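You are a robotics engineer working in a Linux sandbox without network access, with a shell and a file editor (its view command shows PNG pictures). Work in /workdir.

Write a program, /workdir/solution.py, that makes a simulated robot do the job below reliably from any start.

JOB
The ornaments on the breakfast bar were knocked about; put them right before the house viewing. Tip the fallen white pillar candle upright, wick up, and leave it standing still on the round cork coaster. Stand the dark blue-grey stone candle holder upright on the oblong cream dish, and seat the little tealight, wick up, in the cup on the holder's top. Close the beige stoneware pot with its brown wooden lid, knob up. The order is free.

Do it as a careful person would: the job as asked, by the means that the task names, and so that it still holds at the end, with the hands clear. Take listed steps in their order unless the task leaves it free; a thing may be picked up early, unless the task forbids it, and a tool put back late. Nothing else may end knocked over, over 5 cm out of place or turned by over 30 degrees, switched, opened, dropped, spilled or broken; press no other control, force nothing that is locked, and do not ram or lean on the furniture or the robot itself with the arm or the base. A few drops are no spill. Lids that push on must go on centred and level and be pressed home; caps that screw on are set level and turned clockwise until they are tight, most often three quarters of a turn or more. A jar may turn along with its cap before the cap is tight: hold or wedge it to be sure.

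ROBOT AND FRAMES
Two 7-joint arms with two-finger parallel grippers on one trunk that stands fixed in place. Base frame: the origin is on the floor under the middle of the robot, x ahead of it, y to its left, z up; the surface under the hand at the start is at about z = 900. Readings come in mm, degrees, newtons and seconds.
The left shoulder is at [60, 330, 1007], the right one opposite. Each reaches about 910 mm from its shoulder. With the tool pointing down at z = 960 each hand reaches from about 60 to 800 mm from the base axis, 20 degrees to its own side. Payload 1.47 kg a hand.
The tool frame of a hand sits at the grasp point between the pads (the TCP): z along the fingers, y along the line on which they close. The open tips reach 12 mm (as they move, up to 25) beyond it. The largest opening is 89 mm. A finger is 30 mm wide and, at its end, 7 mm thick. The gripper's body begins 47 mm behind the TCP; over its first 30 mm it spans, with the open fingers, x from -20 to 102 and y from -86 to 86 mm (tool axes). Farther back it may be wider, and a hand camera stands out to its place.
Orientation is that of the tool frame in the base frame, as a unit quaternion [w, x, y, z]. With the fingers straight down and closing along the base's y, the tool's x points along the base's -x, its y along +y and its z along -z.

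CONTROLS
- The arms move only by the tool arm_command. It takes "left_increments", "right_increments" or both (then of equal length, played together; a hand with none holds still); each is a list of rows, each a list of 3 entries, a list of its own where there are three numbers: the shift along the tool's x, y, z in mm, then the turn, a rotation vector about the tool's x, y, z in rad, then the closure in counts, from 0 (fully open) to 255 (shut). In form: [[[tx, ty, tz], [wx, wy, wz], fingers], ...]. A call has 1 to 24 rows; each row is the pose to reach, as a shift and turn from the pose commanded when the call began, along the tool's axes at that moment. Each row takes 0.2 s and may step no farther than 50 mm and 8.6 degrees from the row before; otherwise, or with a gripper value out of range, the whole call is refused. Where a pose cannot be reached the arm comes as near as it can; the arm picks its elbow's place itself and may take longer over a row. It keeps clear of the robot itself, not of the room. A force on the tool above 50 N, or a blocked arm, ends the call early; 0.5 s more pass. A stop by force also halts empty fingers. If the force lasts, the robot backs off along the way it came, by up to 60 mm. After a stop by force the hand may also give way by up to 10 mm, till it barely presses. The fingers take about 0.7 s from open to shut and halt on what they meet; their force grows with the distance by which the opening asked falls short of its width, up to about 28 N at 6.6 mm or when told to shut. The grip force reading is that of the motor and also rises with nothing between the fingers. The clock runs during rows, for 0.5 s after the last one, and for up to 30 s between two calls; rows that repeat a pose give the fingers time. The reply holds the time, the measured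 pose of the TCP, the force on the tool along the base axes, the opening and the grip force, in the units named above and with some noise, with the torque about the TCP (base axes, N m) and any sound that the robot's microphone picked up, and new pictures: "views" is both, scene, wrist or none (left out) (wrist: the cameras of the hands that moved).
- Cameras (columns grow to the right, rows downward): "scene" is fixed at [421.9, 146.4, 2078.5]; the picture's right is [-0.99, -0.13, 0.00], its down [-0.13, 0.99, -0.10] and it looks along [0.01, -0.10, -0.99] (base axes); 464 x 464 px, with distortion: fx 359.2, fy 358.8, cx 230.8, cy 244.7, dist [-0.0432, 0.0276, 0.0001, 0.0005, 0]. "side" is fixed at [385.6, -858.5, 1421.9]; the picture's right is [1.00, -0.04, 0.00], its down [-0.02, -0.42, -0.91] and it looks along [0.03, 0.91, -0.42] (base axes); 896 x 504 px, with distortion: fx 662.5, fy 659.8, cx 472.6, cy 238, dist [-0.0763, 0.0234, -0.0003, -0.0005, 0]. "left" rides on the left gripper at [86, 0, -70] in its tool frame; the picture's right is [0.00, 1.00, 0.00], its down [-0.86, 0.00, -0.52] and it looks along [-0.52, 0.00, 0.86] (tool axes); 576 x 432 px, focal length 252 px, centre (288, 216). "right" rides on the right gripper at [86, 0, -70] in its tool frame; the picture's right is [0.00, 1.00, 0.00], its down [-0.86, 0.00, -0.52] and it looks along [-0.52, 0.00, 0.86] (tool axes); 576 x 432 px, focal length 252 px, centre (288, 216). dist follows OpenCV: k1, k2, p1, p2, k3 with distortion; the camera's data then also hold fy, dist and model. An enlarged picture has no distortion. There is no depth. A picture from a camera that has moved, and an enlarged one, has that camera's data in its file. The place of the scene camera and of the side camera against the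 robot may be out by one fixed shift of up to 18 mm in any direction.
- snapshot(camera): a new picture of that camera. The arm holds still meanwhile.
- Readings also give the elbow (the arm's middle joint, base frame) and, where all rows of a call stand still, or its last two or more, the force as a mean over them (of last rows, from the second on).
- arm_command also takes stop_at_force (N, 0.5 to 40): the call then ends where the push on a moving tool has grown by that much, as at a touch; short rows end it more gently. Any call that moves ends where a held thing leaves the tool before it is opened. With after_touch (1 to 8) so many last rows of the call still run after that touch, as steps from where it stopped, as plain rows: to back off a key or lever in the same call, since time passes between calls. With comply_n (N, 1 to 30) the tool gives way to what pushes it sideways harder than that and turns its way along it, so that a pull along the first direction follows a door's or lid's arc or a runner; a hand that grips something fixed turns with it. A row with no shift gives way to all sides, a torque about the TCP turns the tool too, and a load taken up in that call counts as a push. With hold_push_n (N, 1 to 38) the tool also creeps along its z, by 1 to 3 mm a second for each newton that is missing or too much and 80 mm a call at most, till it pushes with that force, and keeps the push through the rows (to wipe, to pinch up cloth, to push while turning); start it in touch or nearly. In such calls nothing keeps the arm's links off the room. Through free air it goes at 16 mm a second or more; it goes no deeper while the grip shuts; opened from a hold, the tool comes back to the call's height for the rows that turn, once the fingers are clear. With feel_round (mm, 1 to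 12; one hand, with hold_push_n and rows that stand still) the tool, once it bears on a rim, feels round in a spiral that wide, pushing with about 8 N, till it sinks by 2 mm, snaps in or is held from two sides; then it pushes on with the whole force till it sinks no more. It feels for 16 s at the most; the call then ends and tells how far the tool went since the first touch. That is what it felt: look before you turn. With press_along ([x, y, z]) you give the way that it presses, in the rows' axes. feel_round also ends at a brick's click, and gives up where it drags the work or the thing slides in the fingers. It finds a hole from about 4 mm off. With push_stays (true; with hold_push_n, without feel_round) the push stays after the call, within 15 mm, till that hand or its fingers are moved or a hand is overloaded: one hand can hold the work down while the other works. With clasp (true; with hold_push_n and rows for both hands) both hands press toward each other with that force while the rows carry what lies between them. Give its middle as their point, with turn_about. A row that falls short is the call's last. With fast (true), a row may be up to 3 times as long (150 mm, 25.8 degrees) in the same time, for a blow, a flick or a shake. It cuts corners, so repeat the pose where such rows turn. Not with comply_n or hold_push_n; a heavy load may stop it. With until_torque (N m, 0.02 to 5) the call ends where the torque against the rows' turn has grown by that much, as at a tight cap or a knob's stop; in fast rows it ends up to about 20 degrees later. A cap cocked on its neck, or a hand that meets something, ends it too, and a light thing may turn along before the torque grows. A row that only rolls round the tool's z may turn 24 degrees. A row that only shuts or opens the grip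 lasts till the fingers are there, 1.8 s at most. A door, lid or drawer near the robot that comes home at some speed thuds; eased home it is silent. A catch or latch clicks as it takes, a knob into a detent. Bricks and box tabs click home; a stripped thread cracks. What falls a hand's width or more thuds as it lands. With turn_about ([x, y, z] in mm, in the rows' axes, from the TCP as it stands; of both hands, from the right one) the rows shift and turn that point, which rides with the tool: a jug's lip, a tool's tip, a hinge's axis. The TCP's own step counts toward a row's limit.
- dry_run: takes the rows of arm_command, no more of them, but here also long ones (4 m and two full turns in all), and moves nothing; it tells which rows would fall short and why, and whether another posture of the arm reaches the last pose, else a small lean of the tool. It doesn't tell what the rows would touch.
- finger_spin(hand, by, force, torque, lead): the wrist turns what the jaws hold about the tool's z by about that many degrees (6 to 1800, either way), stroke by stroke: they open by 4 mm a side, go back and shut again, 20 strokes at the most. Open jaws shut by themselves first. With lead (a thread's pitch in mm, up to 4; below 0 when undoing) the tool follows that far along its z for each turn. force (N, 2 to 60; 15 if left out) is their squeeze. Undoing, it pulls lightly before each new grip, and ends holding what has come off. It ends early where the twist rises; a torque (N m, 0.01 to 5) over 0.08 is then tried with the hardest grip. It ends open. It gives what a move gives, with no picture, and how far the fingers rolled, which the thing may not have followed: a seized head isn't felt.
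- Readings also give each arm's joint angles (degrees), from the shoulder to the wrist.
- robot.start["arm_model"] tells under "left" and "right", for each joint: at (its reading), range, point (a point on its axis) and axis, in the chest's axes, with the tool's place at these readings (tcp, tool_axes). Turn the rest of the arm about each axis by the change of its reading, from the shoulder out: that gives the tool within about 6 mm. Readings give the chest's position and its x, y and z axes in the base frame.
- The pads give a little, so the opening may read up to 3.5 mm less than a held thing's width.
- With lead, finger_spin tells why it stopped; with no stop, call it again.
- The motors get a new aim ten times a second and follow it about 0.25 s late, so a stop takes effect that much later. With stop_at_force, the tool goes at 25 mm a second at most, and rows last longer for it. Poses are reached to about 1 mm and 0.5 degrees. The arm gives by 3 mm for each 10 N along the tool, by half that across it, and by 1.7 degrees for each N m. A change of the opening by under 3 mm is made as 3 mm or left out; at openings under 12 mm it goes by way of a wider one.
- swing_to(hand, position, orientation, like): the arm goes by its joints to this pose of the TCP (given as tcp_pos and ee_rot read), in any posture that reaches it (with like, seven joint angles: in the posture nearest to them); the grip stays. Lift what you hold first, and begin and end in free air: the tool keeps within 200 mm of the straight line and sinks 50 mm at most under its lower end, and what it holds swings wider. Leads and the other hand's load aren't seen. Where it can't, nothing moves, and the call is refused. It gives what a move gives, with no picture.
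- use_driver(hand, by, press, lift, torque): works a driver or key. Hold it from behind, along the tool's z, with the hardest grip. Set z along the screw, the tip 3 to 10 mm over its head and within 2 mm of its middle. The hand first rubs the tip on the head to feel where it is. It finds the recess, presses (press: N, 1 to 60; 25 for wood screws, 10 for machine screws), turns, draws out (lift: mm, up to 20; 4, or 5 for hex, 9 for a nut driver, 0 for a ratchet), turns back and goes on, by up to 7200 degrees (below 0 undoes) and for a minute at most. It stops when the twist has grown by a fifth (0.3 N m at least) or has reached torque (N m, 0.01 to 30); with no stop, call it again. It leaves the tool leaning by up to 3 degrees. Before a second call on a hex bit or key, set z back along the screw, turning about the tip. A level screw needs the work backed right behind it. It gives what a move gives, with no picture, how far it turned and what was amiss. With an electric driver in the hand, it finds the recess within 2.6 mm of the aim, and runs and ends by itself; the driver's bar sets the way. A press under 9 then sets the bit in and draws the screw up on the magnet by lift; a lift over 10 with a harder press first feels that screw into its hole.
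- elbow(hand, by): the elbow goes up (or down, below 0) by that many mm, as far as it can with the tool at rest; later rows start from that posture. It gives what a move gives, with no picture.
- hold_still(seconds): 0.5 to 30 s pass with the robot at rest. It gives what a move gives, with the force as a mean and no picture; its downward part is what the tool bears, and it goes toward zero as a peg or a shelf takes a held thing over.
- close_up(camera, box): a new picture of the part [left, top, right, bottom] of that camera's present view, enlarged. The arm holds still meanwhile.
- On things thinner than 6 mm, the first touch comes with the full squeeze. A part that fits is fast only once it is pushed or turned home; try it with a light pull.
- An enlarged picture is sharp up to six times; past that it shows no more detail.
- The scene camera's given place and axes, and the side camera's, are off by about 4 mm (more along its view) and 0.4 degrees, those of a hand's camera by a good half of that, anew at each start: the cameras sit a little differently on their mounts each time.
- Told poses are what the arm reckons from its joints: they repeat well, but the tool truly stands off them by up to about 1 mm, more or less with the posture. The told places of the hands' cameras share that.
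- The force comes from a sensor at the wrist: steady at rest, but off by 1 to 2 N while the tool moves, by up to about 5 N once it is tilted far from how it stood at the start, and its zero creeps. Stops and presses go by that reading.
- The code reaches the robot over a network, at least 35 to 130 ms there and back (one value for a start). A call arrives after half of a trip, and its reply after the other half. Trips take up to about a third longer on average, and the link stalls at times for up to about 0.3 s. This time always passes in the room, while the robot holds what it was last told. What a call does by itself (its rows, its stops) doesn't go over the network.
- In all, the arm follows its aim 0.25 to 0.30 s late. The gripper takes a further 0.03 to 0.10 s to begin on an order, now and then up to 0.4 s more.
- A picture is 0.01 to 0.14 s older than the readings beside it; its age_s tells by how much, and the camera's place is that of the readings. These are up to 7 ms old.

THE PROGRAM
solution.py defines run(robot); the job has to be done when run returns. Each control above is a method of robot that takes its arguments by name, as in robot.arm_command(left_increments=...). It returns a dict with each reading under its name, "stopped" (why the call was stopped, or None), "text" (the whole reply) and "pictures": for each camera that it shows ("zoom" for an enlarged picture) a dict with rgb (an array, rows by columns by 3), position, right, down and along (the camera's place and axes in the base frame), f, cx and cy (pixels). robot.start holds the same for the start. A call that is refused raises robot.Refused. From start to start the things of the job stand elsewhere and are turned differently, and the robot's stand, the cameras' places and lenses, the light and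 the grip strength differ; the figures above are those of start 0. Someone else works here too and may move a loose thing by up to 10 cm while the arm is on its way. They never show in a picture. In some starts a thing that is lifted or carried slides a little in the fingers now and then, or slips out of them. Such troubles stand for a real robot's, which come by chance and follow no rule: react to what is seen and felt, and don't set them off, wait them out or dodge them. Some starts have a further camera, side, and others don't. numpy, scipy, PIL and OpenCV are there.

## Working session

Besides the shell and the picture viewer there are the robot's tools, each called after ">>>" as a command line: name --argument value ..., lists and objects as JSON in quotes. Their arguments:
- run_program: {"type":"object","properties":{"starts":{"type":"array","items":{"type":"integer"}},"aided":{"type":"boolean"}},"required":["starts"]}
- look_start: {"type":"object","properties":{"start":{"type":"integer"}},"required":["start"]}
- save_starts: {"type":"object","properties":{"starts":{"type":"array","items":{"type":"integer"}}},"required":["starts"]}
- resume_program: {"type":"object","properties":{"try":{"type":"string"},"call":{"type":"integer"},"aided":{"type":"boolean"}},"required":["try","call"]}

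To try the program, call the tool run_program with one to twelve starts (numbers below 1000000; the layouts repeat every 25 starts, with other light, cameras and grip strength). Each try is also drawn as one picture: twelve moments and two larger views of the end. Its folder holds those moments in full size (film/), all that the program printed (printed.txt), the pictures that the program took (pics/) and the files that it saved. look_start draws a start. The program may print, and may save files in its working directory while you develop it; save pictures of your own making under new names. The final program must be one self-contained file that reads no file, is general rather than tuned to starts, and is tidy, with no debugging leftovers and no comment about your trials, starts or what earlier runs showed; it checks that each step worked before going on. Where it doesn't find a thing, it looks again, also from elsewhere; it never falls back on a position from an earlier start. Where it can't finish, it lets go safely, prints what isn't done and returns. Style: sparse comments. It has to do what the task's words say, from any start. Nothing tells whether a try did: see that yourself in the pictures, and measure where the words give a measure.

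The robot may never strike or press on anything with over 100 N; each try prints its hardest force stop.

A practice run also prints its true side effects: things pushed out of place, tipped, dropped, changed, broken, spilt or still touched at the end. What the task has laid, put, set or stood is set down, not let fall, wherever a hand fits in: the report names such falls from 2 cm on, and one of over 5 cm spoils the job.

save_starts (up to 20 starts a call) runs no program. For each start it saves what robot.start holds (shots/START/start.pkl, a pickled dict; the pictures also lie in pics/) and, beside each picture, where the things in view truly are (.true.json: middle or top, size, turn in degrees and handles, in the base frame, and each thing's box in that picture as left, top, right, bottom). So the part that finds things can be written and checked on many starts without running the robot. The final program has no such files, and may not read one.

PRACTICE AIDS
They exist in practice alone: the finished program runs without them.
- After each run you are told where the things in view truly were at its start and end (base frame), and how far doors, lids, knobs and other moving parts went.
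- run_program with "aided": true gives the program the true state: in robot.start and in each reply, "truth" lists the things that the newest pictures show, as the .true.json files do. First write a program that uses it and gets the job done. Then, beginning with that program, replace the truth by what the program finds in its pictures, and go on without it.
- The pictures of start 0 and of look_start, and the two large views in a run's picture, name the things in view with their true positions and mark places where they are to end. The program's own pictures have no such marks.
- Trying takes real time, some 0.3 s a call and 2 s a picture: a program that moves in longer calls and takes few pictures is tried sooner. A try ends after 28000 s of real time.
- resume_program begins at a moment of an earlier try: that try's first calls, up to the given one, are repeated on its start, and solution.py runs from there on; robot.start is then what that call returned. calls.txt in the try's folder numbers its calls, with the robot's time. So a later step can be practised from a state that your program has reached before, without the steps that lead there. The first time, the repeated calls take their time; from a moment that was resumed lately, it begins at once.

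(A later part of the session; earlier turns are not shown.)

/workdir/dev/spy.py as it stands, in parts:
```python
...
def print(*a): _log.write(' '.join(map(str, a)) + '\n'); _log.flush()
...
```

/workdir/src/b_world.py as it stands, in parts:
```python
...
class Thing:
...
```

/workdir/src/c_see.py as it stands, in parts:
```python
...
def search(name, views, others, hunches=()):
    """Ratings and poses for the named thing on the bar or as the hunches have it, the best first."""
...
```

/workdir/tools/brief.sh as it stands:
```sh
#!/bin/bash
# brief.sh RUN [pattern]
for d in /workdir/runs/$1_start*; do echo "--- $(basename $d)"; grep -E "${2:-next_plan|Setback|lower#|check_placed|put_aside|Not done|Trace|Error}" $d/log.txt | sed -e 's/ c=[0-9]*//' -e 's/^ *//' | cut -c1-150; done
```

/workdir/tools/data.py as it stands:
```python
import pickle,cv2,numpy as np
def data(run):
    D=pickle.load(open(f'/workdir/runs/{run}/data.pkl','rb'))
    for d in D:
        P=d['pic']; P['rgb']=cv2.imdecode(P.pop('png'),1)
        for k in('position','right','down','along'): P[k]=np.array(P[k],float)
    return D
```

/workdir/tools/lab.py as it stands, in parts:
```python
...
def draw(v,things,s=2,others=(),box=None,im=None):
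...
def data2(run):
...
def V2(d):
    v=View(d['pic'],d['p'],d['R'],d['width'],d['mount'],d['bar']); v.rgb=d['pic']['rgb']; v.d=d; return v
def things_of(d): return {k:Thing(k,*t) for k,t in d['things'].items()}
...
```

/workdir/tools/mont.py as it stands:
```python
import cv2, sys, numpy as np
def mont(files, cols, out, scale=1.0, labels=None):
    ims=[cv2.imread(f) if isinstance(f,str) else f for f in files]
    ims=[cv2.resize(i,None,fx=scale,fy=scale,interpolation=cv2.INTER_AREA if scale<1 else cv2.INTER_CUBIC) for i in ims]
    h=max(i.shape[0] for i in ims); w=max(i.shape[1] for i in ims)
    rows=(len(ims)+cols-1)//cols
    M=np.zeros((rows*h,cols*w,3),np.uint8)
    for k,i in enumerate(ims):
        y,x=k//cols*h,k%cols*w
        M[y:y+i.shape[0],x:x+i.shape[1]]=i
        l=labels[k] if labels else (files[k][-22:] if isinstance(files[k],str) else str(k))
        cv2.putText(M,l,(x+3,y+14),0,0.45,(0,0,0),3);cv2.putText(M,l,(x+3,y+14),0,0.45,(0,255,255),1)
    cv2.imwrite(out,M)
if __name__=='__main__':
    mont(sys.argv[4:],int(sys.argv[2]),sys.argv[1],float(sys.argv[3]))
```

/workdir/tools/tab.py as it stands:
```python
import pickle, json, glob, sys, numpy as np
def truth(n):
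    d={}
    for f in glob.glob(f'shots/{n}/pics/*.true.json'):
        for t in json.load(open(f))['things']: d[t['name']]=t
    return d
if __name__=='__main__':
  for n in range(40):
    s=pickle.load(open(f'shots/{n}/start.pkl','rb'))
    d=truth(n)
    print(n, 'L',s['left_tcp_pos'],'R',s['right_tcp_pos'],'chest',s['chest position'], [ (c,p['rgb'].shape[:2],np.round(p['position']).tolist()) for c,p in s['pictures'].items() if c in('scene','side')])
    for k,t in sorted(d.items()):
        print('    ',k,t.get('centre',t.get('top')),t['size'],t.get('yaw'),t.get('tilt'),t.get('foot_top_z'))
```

>>> run_program --starts '[21,25,27,29,31,33,35,36,38,41]' --aided true

```text
start 21: the program ran to its end; ended at 367 s after 165 calls; force stops 0; side effects: none; picture: runs/015_start21/film.png
truly, at the start (base frame, mm): pillar candle middle [606.0, 6.0, 934.0], turned -2.0 degrees; coaster middle [527.0, 248.0, 903.0], turned 98.0 degrees; stone candle holder middle [734.0, -372.0, 962.0], turned -68.0 degrees; butter dish middle [393.0, -166.0, 908.0], turned -111.0 degrees; tealight middle [477.0, 135.0, 908.0], turned -133.0 degrees; candle holder cup top [734.0, -372.0, 1007.0], turned -90.0 degrees; wooden lid middle [600.0, -135.0, 916.0], turned -89.0 degrees; stoneware pot middle [492.0, 416.0, 937.0], turned -66.0 degrees
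truly, at the end (base frame, mm): pillar candle middle [527.0, 249.0, 965.0], turned -81.0 degrees; coaster middle [527.0, 248.0, 903.0], turned 98.0 degrees; stone candle holder middle [394.0, -168.0, 968.0], turned 18.0 degrees; butter dish middle [393.0, -166.0, 908.0], turned -111.0 degrees; tealight middle [393.0, -169.0, 1022.0], turned -137.0 degrees; candle holder cup top [394.0, -168.0, 1013.0], turned -4.0 degrees; wooden lid middle [492.0, 415.0, 986.0], turned -90.0 degrees; stoneware pot middle [492.0, 416.0, 937.0], turned -66.0 degrees; leaf bunch middle [800.0, -420.0, 1092.0], turned -90.0 degrees
All is in place. setbacks 1

start 25: the program ran to its end; ended at 529 s after 232 calls; force stops 0; side effects: none; picture: runs/015_start25/film.png
truly, at the start (base frame, mm): pillar candle middle [556.0, 55.0, 934.0], turned -2.0 degrees; coaster middle [458.0, 213.0, 903.0], turned 170.0 degrees; stone candle holder middle [684.0, -322.0, 962.0], turned -68.0 degrees; butter dish middle [307.0, -149.0, 908.0], turned 74.0 degrees; tealight middle [346.0, 290.0, 908.0], turned -75.0 degrees; candle holder cup top [684.0, -322.0, 1007.0], turned -90.0 degrees; wooden lid middle [550.0, -85.0, 916.0], turned -89.0 degrees; stoneware pot middle [441.0, 467.0, 937.0], turned -152.0 degrees; leaf bunch middle [750.0, -370.0, 1092.0], turned -90.0 degrees
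truly, at the end (base frame, mm): pillar candle middle [458.0, 212.0, 965.0], turned -84.0 degrees; coaster middle [458.0, 213.0, 903.0], turned 170.0 degrees; stone candle holder middle [306.0, -150.0, 968.0], turned -75.0 degrees; butter dish middle [307.0, -149.0, 908.0], turned 74.0 degrees; tealight middle [307.0, -150.0, 1022.0], turned -76.0 degrees; candle holder cup top [306.0, -150.0, 1013.0], turned -97.0 degrees; wooden lid middle [440.0, 468.0, 986.0], turned -93.0 degrees; stoneware pot middle [441.0, 467.0, 937.0], turned -152.0 degrees; leaf bunch middle [750.0, -370.0, 1092.0], turned -90.0 degrees; teaspoon middle [615.0, 510.0, 907.0], turned -82.0 degrees
All is in place. setbacks 3

start 27: the program ran to its end; ended at 573 s after 240 calls; force stops 0; side effects: none; picture: runs/015_start27/film.png
truly, at the start (base frame, mm): pillar candle middle [606.0, 5.0, 934.0], turned -2.0 degrees; coaster middle [536.0, 274.0, 903.0], turned -134.0 degrees; stone candle holder middle [734.0, -372.0, 962.0], turned -68.0 degrees; butter dish middle [474.0, -104.0, 908.0], turned -91.0 degrees; tealight middle [708.0, -18.0, 908.0], turned -140.0 degrees; candle holder cup top [734.0, -372.0, 1007.0], turned -90.0 degrees; wooden lid middle [600.0, -135.0, 916.0], turned -89.0 degrees; stoneware pot middle [386.0, 224.0, 937.0], turned 97.0 degrees
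truly, at the end (base frame, mm): pillar candle middle [542.0, 281.0, 965.0], turned -69.0 degrees; coaster middle [537.0, 275.0, 903.0], turned -134.0 degrees; stone candle holder middle [473.0, -103.0, 968.0], turned -80.0 degrees; butter dish middle [474.0, -104.0, 908.0], turned -91.0 degrees; tealight middle [474.0, -104.0, 1022.0], turned -140.0 degrees; candle holder cup top [473.0, -103.0, 1013.0], turned -102.0 degrees; wooden lid middle [385.0, 224.0, 986.0], turned -89.0 degrees; stoneware pot middle [386.0, 224.0, 937.0], turned 97.0 degrees; leaf bunch middle [800.0, -420.0, 1092.0], turned -90.0 degrees
All is in place. setbacks 1

start 29: the program ran to its end; ended at 328 s after 146 calls; force stops 0; side effects: none; picture: runs/015_start29/film.png
truly, at the start (base frame, mm): pillar candle middle [556.0, -45.0, 934.0], turned -2.0 degrees; coaster middle [655.0, 47.0, 903.0], turned -107.0 degrees; stone candle holder middle [684.0, -422.0, 962.0], turned -68.0 degrees; butter dish middle [333.0, -131.0, 908.0], turned 8.0 degrees; tealight middle [448.0, 32.0, 908.0], turned -113.0 degrees; candle holder cup top [684.0, -422.0, 1007.0], turned -90.0 degrees; wooden lid middle [550.0, -185.0, 916.0], turned -89.0 degrees; stoneware pot middle [498.0, 287.0, 937.0], turned -12.0 degrees
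truly, at the end (base frame, mm): pillar candle middle [656.0, 47.0, 965.0], turned -126.0 degrees; coaster middle [655.0, 46.0, 903.0], turned -107.0 degrees; stone candle holder middle [332.0, -130.0, 968.0], turned 7.0 degrees; butter dish middle [333.0, -131.0, 908.0], turned 8.0 degrees; tealight middle [331.0, -131.0, 1022.0], turned -114.0 degrees; candle holder cup top [332.0, -130.0, 1013.0], turned -15.0 degrees; wooden lid middle [498.0, 287.0, 986.0], turned -89.0 degrees; stoneware pot middle [498.0, 287.0, 937.0], turned -12.0 degrees; leaf bunch middle [750.0, -470.0, 1092.0], turned -90.0 degrees; sugar bowl lid middle [680.0, 520.0, 976.0], turned -90.0 degrees; teaspoon middle [615.0, 410.0, 907.0], turned -82.0 degrees
truly, parts that move: kettle switch turns from 0 (shut) to 14 (open) degrees: 0 at the start, 0 to 0 on the way, 0 at the end
All is in place. setbacks 0

start 31: the program ran to its end; ended at 345 s after 160 calls; force stops 0; side effects: none; picture: runs/015_start31/film.png
truly, at the start (base frame, mm): pillar candle middle [620.0, -8.0, 934.0], turned -1.0 degrees; coaster middle [633.0, 216.0, 903.0], turned -167.0 degrees; stone candle holder middle [734.0, -372.0, 962.0], turned -68.0 degrees; butter dish middle [380.0, 103.0, 908.0], turned -55.0 degrees; tealight middle [741.0, 143.0, 908.0], turned -24.0 degrees; candle holder cup top [734.0, -372.0, 1007.0], turned -90.0 degrees; wooden lid middle [600.0, -135.0, 916.0], turned -89.0 degrees; stoneware pot middle [550.0, 86.0, 937.0], turned -23.0 degrees
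truly, at the end (base frame, mm): pillar candle middle [634.0, 217.0, 965.0], turned -125.0 degrees; coaster middle [633.0, 216.0, 903.0], turned -167.0 degrees; stone candle holder middle [378.0, 102.0, 968.0], turned 26.0 degrees; butter dish middle [380.0, 103.0, 908.0], turned -55.0 degrees; tealight middle [378.0, 102.0, 1022.0], turned -24.0 degrees; candle holder cup top [378.0, 102.0, 1013.0], turned 4.0 degrees; wooden lid middle [549.0, 85.0, 986.0], turned -90.0 degrees; stoneware pot middle [550.0, 86.0, 937.0], turned -23.0 degrees; leaf bunch middle [800.0, -420.0, 1092.0], turned -90.0 degrees
All is in place. setbacks 0

start 33: the program ran to its end; ended at 360 s after 166 calls; force stops 0; side effects: none; picture: runs/015_start33/film.png
truly, at the start (base frame, mm): pillar candle middle [556.0, 5.0, 934.0], turned -2.0 degrees; coaster middle [535.0, 304.0, 903.0], turned -42.0 degrees; stone candle holder middle [684.0, -372.0, 962.0], turned -68.0 degrees; butter dish middle [305.0, -129.0, 908.0], turned 179.0 degrees; tealight middle [663.0, 122.0, 908.0], turned -67.0 degrees; candle holder cup top [684.0, -372.0, 1007.0], turned -90.0 degrees; wooden lid middle [550.0, -135.0, 916.0], turned -89.0 degrees; stoneware pot middle [429.0, 172.0, 937.0], turned 167.0 degrees
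truly, at the end (base frame, mm): pillar candle middle [535.0, 303.0, 965.0], turned -82.0 degrees; coaster middle [535.0, 302.0, 903.0], turned -42.0 degrees; stone candle holder middle [306.0, -128.0, 968.0], turned -130.0 degrees; butter dish middle [305.0, -129.0, 908.0], turned 179.0 degrees; tealight middle [306.0, -126.0, 1022.0], turned -66.0 degrees; candle holder cup top [306.0, -128.0, 1013.0], turned -152.0 degrees; wooden lid middle [429.0, 172.0, 986.0], turned -89.0 degrees; stoneware pot middle [429.0, 172.0, 937.0], turned 167.0 degrees; leaf bunch middle [750.0, -420.0, 1092.0], turned -90.0 degrees; teaspoon middle [615.0, 460.0, 907.0], turned -82.0 degrees
All is in place. setbacks 1

start 35: the program ran to its end; ended at 741 s after 298 calls; force stops 0; side effects: none; picture: runs/015_start35/film.png
truly, at the start (base frame, mm): pillar candle middle [556.0, 5.0, 934.0], turned -2.0 degrees; coaster middle [517.0, 287.0, 903.0], turned 173.0 degrees; stone candle holder middle [684.0, -372.0, 962.0], turned -68.0 degrees; butter dish middle [378.0, -73.0, 908.0], turned 90.0 degrees; tealight middle [761.0, 77.0, 908.0], turned 25.0 degrees; candle holder cup top [684.0, -372.0, 1007.0], turned -90.0 degrees; wooden lid middle [550.0, -135.0, 916.0], turned -89.0 degrees; stoneware pot middle [404.0, 369.0, 937.0], turned 179.0 degrees
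truly, at the end (base frame, mm): pillar candle middle [514.0, 146.0, 934.0], turned -2.0 degrees; coaster middle [517.0, 287.0, 903.0], turned 173.0 degrees; stone candle holder middle [378.0, -75.0, 968.0], turned 15.0 degrees; butter dish middle [378.0, -73.0, 908.0], turned 90.0 degrees; tealight middle [379.0, -75.0, 1022.0], turned -26.0 degrees; candle holder cup top [378.0, -75.0, 1013.0], turned -7.0 degrees; wooden lid middle [404.0, 368.0, 986.0], turned -92.0 degrees; stoneware pot middle [404.0, 369.0, 937.0], turned 179.0 degrees; leaf bunch middle [750.0, -420.0, 1092.0], turned -90.0 degrees; teaspoon middle [615.0, 460.0, 907.0], turned -82.0 degrees
Not done: the candle is not upright in its place on the coaster. setbacks 5

start 36: the program ran to its end; ended at 670 s after 280 calls; force stops 0; side effects: none; picture: runs/015_start36/film.png
truly, at the start (base frame, mm): pillar candle middle [635.0, 55.0, 934.0], turned 3.0 degrees; coaster middle [553.0, 447.0, 903.0], turned -179.0 degrees; stone candle holder middle [734.0, -322.0, 962.0], turned -68.0 degrees; butter dish middle [465.0, 88.0, 908.0], turned 168.0 degrees; tealight middle [681.0, 108.0, 908.0], turned 179.0 degrees; candle holder cup top [734.0, -322.0, 1007.0], turned -90.0 degrees; wooden lid middle [600.0, -85.0, 916.0], turned -89.0 degrees; stoneware pot middle [381.0, 360.0, 937.0], turned 116.0 degrees
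truly, at the end (base frame, mm): pillar candle middle [554.0, 447.0, 965.0], turned -22.0 degrees; coaster middle [553.0, 447.0, 903.0], turned -179.0 degrees; stone candle holder middle [464.0, 88.0, 968.0], turned -39.0 degrees; butter dish middle [465.0, 88.0, 908.0], turned 168.0 degrees; tealight middle [463.0, 87.0, 1022.0], turned -179.0 degrees; candle holder cup top [464.0, 88.0, 1013.0], turned -61.0 degrees; wooden lid middle [381.0, 359.0, 986.0], turned -89.0 degrees; stoneware pot middle [381.0, 360.0, 937.0], turned 116.0 degrees; leaf bunch middle [800.0, -370.0, 1092.0], turned -90.0 degrees
truly, parts that move: kettle switch turns from 0 (shut) to 14 (open) degrees: 0 at the start, 0 to 0 on the way, 0 at the end
All is in place. setbacks 5

start 38: the program ran to its end; ended at 495 s after 215 calls; force stops 0; side effects: none; picture: runs/015_start38/film.png
truly, at the start (base frame, mm): pillar candle middle [605.0, 5.0, 934.0], turned -3.0 degrees; coaster middle [539.0, 77.0, 903.0], turned -67.0 degrees; stone candle holder middle [734.0, -372.0, 962.0], turned -68.0 degrees; butter dish middle [366.0, -105.0, 908.0], turned -71.0 degrees; tealight middle [652.0, -43.0, 908.0], turned -26.0 degrees; candle holder cup top [734.0, -372.0, 1007.0], turned -90.0 degrees; wooden lid middle [600.0, -135.0, 916.0], turned -89.0 degrees; stoneware pot middle [495.0, 338.0, 937.0], turned -74.0 degrees
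truly, at the end (base frame, mm): pillar candle middle [540.0, 77.0, 965.0], turned -16.0 degrees; coaster middle [538.0, 77.0, 903.0], turned -67.0 degrees; stone candle holder middle [366.0, -102.0, 968.0], turned 22.0 degrees; butter dish middle [366.0, -105.0, 908.0], turned -71.0 degrees; tealight middle [367.0, -102.0, 1022.0], turned -29.0 degrees; candle holder cup top [366.0, -102.0, 1013.0], turned 0.0 degrees; wooden lid middle [495.0, 337.0, 986.0], turned -90.0 degrees; stoneware pot middle [495.0, 338.0, 937.0], turned -74.0 degrees; leaf bunch middle [800.0, -420.0, 1092.0], turned -90.0 degrees
All is in place. setbacks 1

start 41: the program ran to its end; ended at 433 s after 197 calls; force stops 0; side effects: none; picture: runs/015_start41/film.png
truly, at the start (base frame, mm): pillar candle middle [605.0, 56.0, 946.0], turned 32.0 degrees; coaster middle [550.0, 400.0, 903.0], turned 78.0 degrees; stone candle holder middle [734.0, -322.0, 962.0], turned -68.0 degrees; butter dish middle [635.0, 72.0, 908.0], turned 1.0 degrees; tealight middle [614.0, 198.0, 908.0], turned -22.0 degrees; candle holder cup top [734.0, -322.0, 1007.0], turned -90.0 degrees; wooden lid middle [600.0, -85.0, 916.0], turned -89.0 degrees; stoneware pot middle [420.0, 358.0, 937.0], turned 60.0 degrees
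truly, at the end (base frame, mm): pillar candle middle [551.0, 402.0, 965.0], turned -104.0 degrees; coaster middle [550.0, 400.0, 903.0], turned 78.0 degrees; stone candle holder middle [635.0, 75.0, 968.0], turned -57.0 degrees; butter dish middle [635.0, 72.0, 908.0], turned 1.0 degrees; tealight middle [635.0, 75.0, 1022.0], turned -21.0 degrees; candle holder cup top [635.0, 75.0, 1013.0], turned -79.0 degrees; wooden lid middle [420.0, 358.0, 986.0], turned -91.0 degrees; stoneware pot middle [420.0, 358.0, 937.0], turned 60.0 degrees; leaf bunch middle [800.0, -370.0, 1092.0], turned -90.0 degrees
truly, parts that move: kettle switch turns from 0 (shut) to 14 (open) degrees: 0 at the start, 0 to 0 on the way, 0 at the end
All is in place. setbacks 2
```

```bash
cd /workdir && tools/brief.sh 015 "next_plan|Setback|put_aside|Not done|False" | sed -e 's/next_plan//' -e 's/stopped in row//' | cut -c1-120; sed -e 's/ c=[0-9]*//' -e 's/^ *//' runs/015_start35/log.txt | grep -v "^search\|wick_" | cut -c1-150 | head -50
```

```text
--- 015_start21
#13 t=57 == candle>coaster left cost 0.4 yaw -92 tilt 32
#26 t=132 == lid>pot left cost 1.6 yaw -45 tilt 9
Setback: the lid is not where it was seen
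#34 t=210 == lid>pot left cost 1.4 yaw -45 tilt 9
#44 t=265 == holder>dish right cost 4.6 yaw 0 tilt 75
#54 t=315 == tealight>holder right cost 0.3 yaw 15 tilt 0
--- 015_start25
#13 t=59 == candle>coaster left cost 0.6 yaw 89 tilt -31
Setback: the candle is not where it was seen
#25 t=151 == candle>coaster left cost 0.6 yaw 89 tilt -31
Setback: the candle is not where it was seen
#37 t=232 == lid>pot left cost 0.8 yaw 30 tilt 0
#47 t=295 == holder>dish right cost 2.5 yaw -1 tilt 65
#57 t=347 == tealight>holder left cost 0.4 yaw -90 tilt 0
#70 t=399 == candle>coaster left cost 0.6 yaw 88 tilt -32
Setback: the candle is not where it was seen
#82 t=470 == candle>coaster left cost 0.6 yaw 88 tilt -32
--- 015_start27
#13 t=58 == candle>coaster left cost 0.6 yaw 88 tilt -32
#35 t=218 == candle>coaster left cost 0.4 yaw -122 tilt -32
#51 t=311 == lid>pot right cost 1.4 yaw 90 tilt 9
#61 t=363 == holder>dish right cost 2.2 yaw 1 tilt 75
Setback: the holder is not where it was seen
#68 t=432 == holder>dish right cost 0.9 yaw -5 tilt 75
#82 t=524 == tealight>holder left cost 1.6 yaw -30 tilt 16
--- 015_start29
#17 t=100 == candle>coaster left cost 0.7 yaw -92 tilt 33
#30 t=180 == lid>pot left cost 1.6 yaw -45 tilt 9
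#40 t=231 == holder>dish right cost 3.6 yaw -3 tilt 65
#50 t=280 == tealight>holder right cost 0.3 yaw 75 tilt 0
--- 015_start31
#18 t=121 == candle>coaster left cost 1.7 yaw 89 tilt -18
#34 t=198 == lid>pot right cost 1.4 yaw 15 tilt 9
#44 t=244 == holder>dish right cost 3.9 yaw -1 tilt 75
#54 t=294 == tealight>holder left cost 1.9 yaw 30 tilt 16
--- 015_start33
#13 t=56 == candle>coaster left cost 0.4 yaw -91 tilt 31
#26 t=130 == lid>pot right cost 0.8 yaw 0 tilt 0
Setback: the lid is not where it was seen
#34 t=204 == lid>pot left cost 0.8 yaw -120 tilt 0
#44 t=257 == holder>dish right cost 2.5 yaw -2 tilt 75
#55 t=309 == tealight>holder left cost 0.9 yaw -15 tilt 8
--- 015_start35
#13 t=57 == candle>coaster left cost 0.6 yaw 88 tilt -32
#31 t=165 == candle>coaster left cost 0.6 yaw -92 tilt -32
Setback: the candle is not where it was seen
#43 t=249 == lid>pot left cost 1.4 yaw -60 tilt 9
#53 t=309 == holder>dish right cost 2.4 yaw 0 tilt 75
#63 t=358 == tealight>holder left cost 2.1 yaw 0 tilt 16
#76 t=408 == candle>coaster left cost 0.4 yaw -92 tilt -32
Setback: the candle is not where it was seen
#88 t=482 == candle>coaster left cost 0.4 yaw -92 tilt -31
Setback: the candle is not where it was seen
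#100 t=565 == candle>coaster left cost 0.4 yaw -92 tilt -31
Setback: the candle is not where it was seen
#112 t=649 == candle>coaster left cost 0.5 yaw -92 tilt -31
Setback: the candle is not where it was seen
Not done: the candle is not upright in its place on the coaster.
--- 015_start36
#13 t=54 == candle>coaster left cost 0.7 yaw 93 tilt -32
Setback: the candle is not where it was seen
#25 t=145 == candle>coaster left cost 0.7 yaw 93 tilt -32
Setback: the candle is not where it was seen
#37 t=224 == lid>pot left cost 1.4 yaw -45 tilt 9
Setback: the lid is not where it was seen
#45 t=309 == lid>pot left cost 1.5 yaw -45 tilt 9
#55 t=362 == holder>dish right cost 4.4 yaw -1 tilt 75
put_aside#58 t=386 at [ 638.3 -321.8 1026.2]
Setback:  7 (right hand): the held thing left the tool
#64 t=438 == holder>dish right cost 1.0 yaw -34 tilt 75
#74 t=488 == tealight>holder left cost 0.6 yaw 30 tilt 0
#87 t=535 == candle>coaster left cost 0.5 yaw -86 tilt 32
put_aside#90 t=562 at [ 631.2   85.9 1058.9]
Setback:  8 (left hand): the held thing left the tool
#99 t=614 == candle>coaster left cost 0.3 yaw -30 tilt 25
--- 015_start38
#13 t=56 == candle>coaster left cost 0.6 yaw 87 tilt -32
#30 t=166 == candle>coaster right cost 0.9 yaw -93 tilt -32
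#42 t=223 == lid>pot left cost 1.6 yaw -45 tilt 9
Setback: the lid is not where it was seen
#50 t=299 == lid>pot left cost 0.7 yaw 0 tilt 0
#60 t=351 == holder>dish right cost 4.6 yaw 1 tilt 75
#74 t=442 == tealight>holder right cost 0.4 yaw 105 tilt 0
--- 015_start41
#13 t=55 == candle>coaster left cost 0.4 yaw -91 tilt 38
#26 t=129 == lid>pot left cost 1.4 yaw -45 tilt 9
put_aside#30 t=158 at [390.9 149.8 970.3]
Setback:  13 (left hand): the held thing left the tool
#36 t=210 == lid>pot left cost 0.7 yaw 15 tilt 0
#46 t=257 == holder>dish right cost 5.0 yaw -1 tilt 75
Setback: the holder has left the fingers
#55 t=334 == holder>dish right cost 0.6 yaw 39 tilt 75
#65 t=387 == tealight>holder left cost 0.8 yaw -30 tilt 8
survey#13 t=57 undone candle lid holder tealight
plan#13 t=57 candle>coaster left cost 0.6 yaw 88 tilt -32
plan#13 t=57 lid>pot left cost 1.4 yaw -60 tilt 9
plan#13 t=57 holder>dish right cost 2.4 yaw 0 tilt 75
next_plan#13 t=57 == candle>coaster left cost 0.6 yaw 88 tilt -32
rating 0.67 candle [555.4   4.9 933.6] lean 89.7 ERR [-0.6 -0.1 -0.4] true tilt 90
rating 0.21 candle [555.4   3.3 933.1] lean 89.7 ERR [-0.6 -1.7 -0.9] true tilt 90
take#15 t=101 width 64.8 candle [555.3   3.3 933.1] lean 89.7 ERR [-0.7 -1.7 -0.9] true tilt 90
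in_grip#16 t=102 0.44 moved 26.0 candle [555.5  14.7 986.1] lean 55.8 ERR [ -0.5   8.7 -20.9] true tilt 87
check_target#16 t=102 0.00 sight 0.00 coaster [517.2 286.5 903.6] lean 0.0 ERR [ 0.2 -0.5  0.6] true tilt 0
route#16 t=102 cost 0.5 turn 0 margin 55.0 bow 0
in_grip#17 t=105 0.63 moved 6.6 candle [ 529.   188.8 1013.7] lean 25.9 ERR [ -0.   13.8 -11.3] true tilt 50
check_target#17 t=105 0.57 sight 0.82 coaster [516.1 286.5 903.5] lean 0.0 ERR [-0.9 -0.5  0.5] true tilt 0
route#17 t=105 cost 0.5 turn 0 margin 55.0 bow 0
in_grip#18 t=107 0.63 moved 0.4 candle [ 515.7  287.4 1033.7] lean 0.3 ERR [ 0.7 18.4 -3.3] true tilt 24
check_target#18 t=107 0.00 sight 0.00 coaster [516.1 286.5 903.5] lean 0.0 ERR [-0.9 -0.5  0.5] true tilt 0
route#18 t=107 cost 0.3 turn 0 margin 22.0 bow 0
in_grip#19 t=112 0.62 moved 0.2 candle [515.2 286.4 977. ] lean 0.5 ERR [ 0.2 17.4 -4. ] true tilt 25
check_target#19 t=112 0.00 sight 0.00 coaster [516.1 286.5 903.5] lean 0.0 ERR [-0.9 -0.5  0.5] true tilt 0
stop: the force on the tool changed by as much [515.7, 274.4, 1004.6] F [-0.8, -0.3, -2.3] w 64.4 
in_grip#20 t=115 0.63 moved 0.3 candle [516.2 286.3 970.6] lean 0.3 ERR [ 0.2 17.3 -3.4] true tilt 25
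lower#20 t=115 True foot [ 0.1 -0.6  4.6] lean 0.3
check_placed#21 t=119 0.01 in place True candle [516.2 286.  966.1] lean 0.0 ERR [  2.2 140.   32.1] true tilt 90
confirmed#23 t=125 dish 0.75/1 hold 0.48/1 pot 0.54/1 coas 0.54/2 lid 0.42/2 teal 0.53/2 cand 0.00/7
confirmed#27 t=165 dish 0.77/1 hold 0.52/1 pot 0.53/0 coas 0.50/1 lid 0.46/0 teal 0.56/0 cand 0.01/4
survey#31 t=165 undone candle lid holder tealight
plan#31 t=165 candle>coaster left cost 0.6 yaw -92 tilt -32
plan#31 t=165 lid>pot left cost 1.4 yaw -60 tilt 9
plan#31 t=165 holder>dish right cost 4.0 yaw 0 tilt 75
next_plan#31 t=165 == candle>coaster left cost 0.6 yaw -92 tilt -32
rating 0.65 candle [513.3 145.8 933. ] lean 90.2 ERR [-0.7 -0.2 -1. ] true tilt 90
rating 0.07 candle [513.3 147.  932.9] lean 90.2 ERR [-0.7  1.  -1.1] true tilt 90
Setback: the candle is not where it was seen
confirmed#35 t=209 dish 0.74/1 hold 0.47/1 pot 0.53/1 coas 0.57/3 lid 0.41/1 teal 0.56/2
confirmed#39 t=249 dish 0.78/0 hold 0.51/0 pot 0.51/0 coas 0.54/1 lid 0.48/0 teal 0.56/1
survey#43 t=249 undone candle lid holder tealight
plan#43 t=249 candle>coaster left cost 0.6 yaw -92 tilt -32
plan#43 t=249 lid>pot left cost 1.4 yaw -60 tilt 9
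plan#43 t=249 holder>dish right cost 2.4 yaw 0 tilt 75
next_plan#43 t=249 == lid>pot left cost 1.4 yaw -60 tilt 9
rating 0.55 lid [ 549.8 -135.6  915.8] lean 0.0 ERR [-0.2 -0.6 -0.2] true tilt 0
rating 0.38 lid [ 549.4 -135.6  915.9] lean 0.0 ERR [-0.6 -0.6 -0.1] true tilt 0
take#45 t=283 width 18.9 lid [ 548.9 -135.9  915.9] lean 0.4 ERR [-0.1 -0.9 -0.1] true tilt 0
in_grip#46 t=284 0.47 moved 0.3 lid [ 548.9 -135.2  937.4] lean 0.3 ERR [-0.1 -1.2 -0.6] true tilt 0
check_target#46 t=284 0.00 sight 0.00 pot [403.6 367.6 937.1] lean 0.0 ERR [-0.4 -1.4  0.1] true tilt 0
route#46 t=284 cost 0.3 turn 0 margin 22.0 bow 126
in_grip#47 t=289 0.33 moved 3.1 lid [ 367.2  261.8 1006.3] lean 1.5 ERR [ 0.2 -0.2 -3.7] true tilt 6
check_target#47 t=289 0.53 sight 0.48 pot [404.6 368.5 937.1] lean 0.0 ERR [ 0.6 -0.5  0.1] true tilt 0
route#47 t=289 cost 0.3 turn 0 margin 22.0 bow 0
in_grip#48 t=291 0.35 moved 2.8 lid [ 406.1  368.7 1012.9] lean 2.1 ERR [ 1.1 -0.3 -1.1] true tilt 6
```

```bash
cd /workdir && export OMP_NUM_THREADS=1 && cat > dev/t20.py <<'E'
exec(open('/workdir/tools/lab.py').read())
# run:n ... draws the state after that picture (taken from the next record)
ims=[];lab=[]
for a in sys.argv[1:]:
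    run,ns=a.split(':'); D=data2(run)
    for n in map(int,ns.split(',')):
        d=D[n]; v=V2(d); nx=D[min(n+1,len(D)-1)]; T=things_of(d); th=[]
        if d['load']:
            L=nx['load'] or d['load']; th=[Thing(L[0],d['p']+d['R']@L[1],d['R']@L[2])]; T.pop(L[0],0)
        ims.append(draw(v,th+list(T.values()),1)); lab.append(f'{run[-7:]} {n} {d["tag"][-25:]}')
mont(ims,3,'dev/m1.png',1,lab)
E
python dev/t20.py 015_start35:14,15,16,17,19,33; tools/brief.sh 015 "^ *rating.*candle" | cut -c1-30 | paste -sd' ' | sed -e 's/---/\n/g' -e 's/rating//g' -e 's/candle \[[^ ]* *[^ ]*//g'
```

```text
 015_start21  0.70   0.63  
 015_start25  0.70   0.14   0.68   0.07   0.62   0.06   0.62   0.25  
 015_start27  0.69   0.19   0.67   0.60  
 015_start29  0.75   0.69  
 015_start31  0.69   0.16  
 015_start33  0.71   0.63  
 015_start35  0.67   0.21   0.65   0.07   0.53   0.01   0.59   0.02   0.51   0.01   0.61   0.05  
 015_start36  0.63   0.02   0.57   0.04   0.74   0.64   0.65   0.51  
 015_start38  0.63   0.22   0.68   0.47  
 015_start41  0.65   0.65 
```

View /workdir/dev/m1.png

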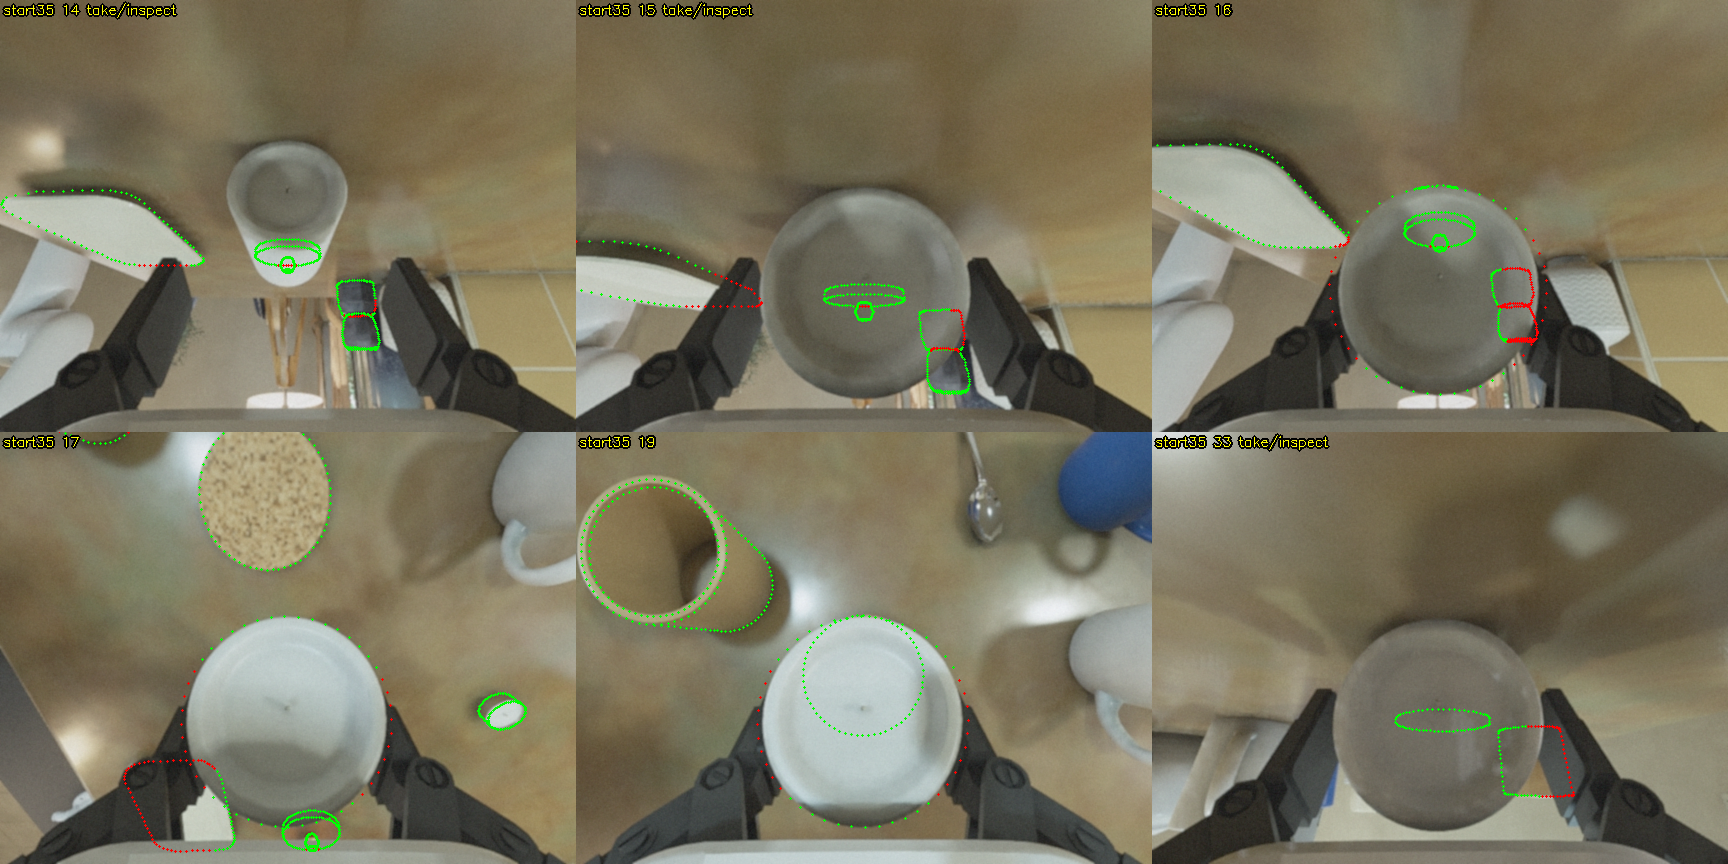

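```bash
cd /workdir && cat > tools/stats.py <<'E'
import sys,re,glob,numpy as np
from collections import defaultdict
S=defaultdict(list); bad=[]
for run in sys.argv[1:]:
  for f in sorted(glob.glob(f'/workdir/runs/{run}_start*/log.txt')):
    k=0
    for l in open(f):
        l=l.strip(); w=l.split()
        if not w: continue
        if w[0].startswith('next_plan'): k=0
        m=re.search(r'(\w+) \[[^\]]*\] lean ([\d.]+) ERR \[([^\]]*)\] true tilt (\d+)',l)
        if not m: continue
        e=np.array(m[3].split(),float); dl=float(m[2])-float(m[4]); kind=w[0].split('#')[0]
        if kind=='rating': kind=f'inspect{k}'; k+=1; r=float(w[1])
        elif kind in('in_grip','check_placed','search'): r=float(w[3])
        elif kind=='check_target':
            r=float(w[3]); 
            if float(w[5])<=.3: continue
        else: continue
        S[kind,m[1]].append((r,np.hypot(*e[:2]),abs(e[2]),abs(dl)))
        if kind in('in_grip','check_placed') and (abs(dl)>3.5 or np.hypot(*e[:2])>4): bad.append(f"{f.split('/')[-2]} {w[0]} {m[1]} r{r} e{e} lean {m[2]}/{m[4]}")
for k,v in sorted(S.items()):
    v=np.array(v); print(f"{k[0]:13}{k[1]:9} n{len(v):3} rating low {np.sort(v[:,0])[:4].round(2)} med {np.median(v[:,0]):.2f} xy {np.percentile(v[:,1],90):.1f}/{v[:,1].max():.1f} z {np.percentile(v[:,2],90):.1f}/{v[:,2].max():.1f} lean {np.percentile(v[:,3],90):.1f}/{v[:,3].max():.1f}")
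print('\n'.join(bad[:40]))
E
python tools/stats.py 014 015
```

```text
check_placed candle    n 16 rating low [0.   0.01 0.04 0.49] med 0.54 xy 143.9/148.0 z 32.0/32.4 lean 90.0/90.0
check_placed holder    n 14 rating low [0.51 0.54 0.55 0.57] med 0.60 xy 1.6/2.6 z 0.8/1.1 lean 0.6/0.9
check_placed lid       n 14 rating low [0.55 0.55 0.57 0.57] med 0.58 xy 1.5/1.6 z 1.2/1.4 lean 1.2/1.4
check_placed tealight  n 14 rating low [0.5  0.51 0.52 0.52] med 0.55 xy 1.5/1.7 z 3.3/3.4 lean 3.8/5.1
check_target coaster   n 24 rating low [0.   0.03 0.24 0.24] med 0.48 xy 2.3/9.3 z 0.7/0.8 lean 0.0/0.0
check_target dish      n 11 rating low [0.03 0.16 0.34 0.48] med 0.52 xy 3.3/4.9 z 0.5/0.5 lean 0.0/0.0
check_target holder    n 33 rating low [0.44 0.45 0.45 0.47] med 0.55 xy 1.4/2.6 z 0.7/0.7 lean 0.7/0.9
check_target pot       n 31 rating low [0.37 0.42 0.43 0.44] med 0.51 xy 1.2/1.4 z 0.8/1.3 lean 0.0/0.0
in_grip      candle    n 79 rating low [0.07 0.23 0.35 0.36] med 0.56 xy 18.6/46.9 z 10.9/97.7 lean 27.8/129.3
in_grip      holder    n 75 rating low [0.13 0.23 0.3  0.33] med 0.52 xy 1.8/82.3 z 1.2/23.8 lean 0.8/36.7
in_grip      lid       n 72 rating low [0.03 0.25 0.32 0.33] med 0.53 xy 1.2/74.7 z 1.5/21.7 lean 4.0/8.5
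in_grip      tealight  n 67 rating low [0.12 0.17 0.23 0.23] med 0.47 xy 1.6/2.4 z 2.0/5.2 lean 1.7/6.0
inspect0     candle    n 27 rating low [0.51 0.53 0.57 0.59] med 0.67 xy 1.2/1.7 z 1.3/2.4 lean 0.3/0.8
inspect0     holder    n 17 rating low [0.01 0.56 0.57 0.57] med 0.59 xy 2.0/55.2 z 0.5/0.6 lean 0.0/0.0
inspect0     lid       n 19 rating low [0.51 0.52 0.54 0.55] med 0.57 xy 1.2/1.7 z 0.5/0.6 lean 0.0/0.0
inspect0     tealight  n 15 rating low [0.48 0.54 0.54 0.54] med 0.57 xy 1.4/1.9 z 0.5/1.0 lean 0.0/0.0
inspect1     candle    n 27 rating low [0.01 0.01 0.02 0.02] med 0.22 xy 1.5/1.8 z 1.5/2.4 lean 0.3/0.8
inspect1     holder    n 16 rating low [0.39 0.49 0.5  0.51] med 0.54 xy 1.6/1.6 z 0.5/0.7 lean 0.0/0.0
inspect1     lid       n 19 rating low [0.02 0.03 0.04 0.05] med 0.42 xy 63.7/95.3 z 0.5/0.6 lean 0.0/0.0
inspect1     tealight  n 15 rating low [0.   0.16 0.37 0.43] med 0.56 xy 1.5/100.9 z 0.3/0.8 lean 0.0/0.0
search       candle    n 29 rating low [0.6  0.6  0.63 0.64] med 0.67 xy 3.7/3.9 z 2.7/4.5 lean 1.1/1.5
search       coaster   n 15 rating low [0.51 0.52 0.53 0.54] med 0.56 xy 2.5/2.9 z 0.7/0.9 lean 0.0/0.0
search       dish      n 15 rating low [0.6  0.61 0.64 0.66] med 0.72 xy 2.1/2.4 z 0.9/1.2 lean 0.0/0.0
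search       holder    n 18 rating low [0.35 0.41 0.47 0.47] med 0.48 xy 2.5/3.1 z 0.7/0.9 lean 0.0/0.0
search       lid       n 20 rating low [0.42 0.43 0.43 0.43] med 0.46 xy 2.2/3.2 z 0.5/0.7 lean 0.0/0.0
search       pot       n 15 rating low [0.43 0.44 0.44 0.45] med 0.49 xy 1.9/2.3 z 0.5/0.8 lean 0.0/0.0
search       tealight  n 16 rating low [0.48 0.49 0.5  0.51] med 0.55 xy 2.1/2.9 z 0.8/1.0 lean 0.0/0.0
014_start1 in_grip#34 lid r0.42 e[-0.7 -0.7 -0.5] lean 1.6/7
014_start1 in_grip#35 lid r0.45 e[-0.2 -0.  -2. ] lean 0.9/5
014_start1 in_grip#36 lid r0.41 e[-0.3  0.  -1.6] lean 0.3/4
014_start1 in_grip#37 lid r0.48 e[-0.7 -0.8 -2.2] lean 0.1/4
014_start18 in_grip#65 tealight r0.66 e[-1.5 -1.1 -3.6] lean 5.7/0
014_start18 check_placed#70 tealight r0.7 e[-1.  -0.3 -1.8] lean 5.1/0
014_start3 in_grip#49 holder r0.42 e[16.4  4.5  1.8] lean 20.9/1
015_start25 in_grip#41 lid r0.36 e[ 0.2  0.7 -0.9] lean 1.5/10
015_start25 in_grip#42 lid r0.37 e[ 1.2  0.2 -0.1] lean 1.0/9
015_start25 in_grip#43 lid r0.4 e[ 0.3 -1.  -2.6] lean 1.8/8
015_start25 in_grip#44 lid r0.4 e[ 0.6 -0.9 -0.9] lean 1.0/8
015_start25 in_grip#86 candle r0.23 e[  1.4 -24.6  14.8] lean 44.0/55
015_start25 in_grip#87 candle r0.36 e[ 1.8  0.1 21.6] lean 18.5/10
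015_start27 in_grip#16 candle r0.35 e[ -0.5   5.3 -20.1] lean 61.6/90
015_start27 in_grip#17 candle r0.64 e[  8.9  14.8 -12. ] lean 21.0/49
015_start27 in_grip#18 candle r0.62 e[ 9.9 16.7 -5.5] lean 0.9/28
015_start27 in_grip#19 candle r0.62 e[10.1 16.9 -4.9] lean 0.2/28
015_start27 in_grip#20 candle r0.61 e[10.6 16.9 -4.6] lean 0.5/28
015_start27 check_placed#21 candle r0.0 e[ 76.3 126.5  31.9] lean 0.0/90
015_start31 in_grip#21 candle r0.54 e[-0.6  0.2 -2.7] lean 83.5/90
015_start31 in_grip#22 candle r0.54 e[ 1.1  2.2 -1.6] lean 32.1/38
015_start31 in_grip#23 candle r0.48 e[2.  0.8 0.6] lean 1.1/6
015_start31 check_placed#62 tealight r0.69 e[-1.   0.1 -3.4] lean 3.9/0
015_start35 in_grip#16 candle r0.44 e[ -0.5   8.7 -20.9] lean 55.8/87
015_start35 in_grip#17 candle r0.63 e[ -0.   13.8 -11.3] lean 25.9/50
015_start35 in_grip#18 candle r0.63 e[ 0.7 18.4 -3.3] lean 0.3/24
015_start35 in_grip#19 candle r0.62 e[ 0.2 17.4 -4. ] lean 0.5/25
015_start35 in_grip#20 candle r0.63 e[ 0.2 17.3 -3.4] lean 0.3/25
015_start35 check_placed#21 candle r0.01 e[  2.2 140.   32.1] lean 0.0/90
015_start35 in_grip#47 lid r0.33 e[ 0.2 -0.2 -3.7] lean 1.5/6
015_start35 in_grip#48 lid r0.35 e[ 1.1 -0.3 -1.1] lean 2.1/6
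015_start36 in_grip#58 holder r0.13 e[-82.3   2.1  23.6] lean 36.7/0
015_start36 in_grip#90 candle r0.07 e[  2.5 -46.8  97.7] lean 129.3/0
015_start38 in_grip#16 candle r0.38 e[  0.2   6.7 -21.8] lean 59.5/90
015_start38 in_grip#17 candle r0.67 e[ 1.  21.3 -5.7] lean 0.7/31
015_start38 in_grip#18 candle r0.66 e[ 0.5 20.6 -4.9] lean 0.2/30
015_start38 in_grip#19 candle r0.66 e[ 0.3 20.6 -4.7] lean 0.3/29
015_start38 check_placed#20 candle r0.04 e[  6.2 147.9  32.4] lean 0.0/90
015_start41 in_grip#30 lid r0.03 e[-20.2  71.9  21.7] lean 4.0/0
015_start41 in_grip#49 holder r0.23 e[-8.3 -0.6 23.8] lean 21.4/0
```

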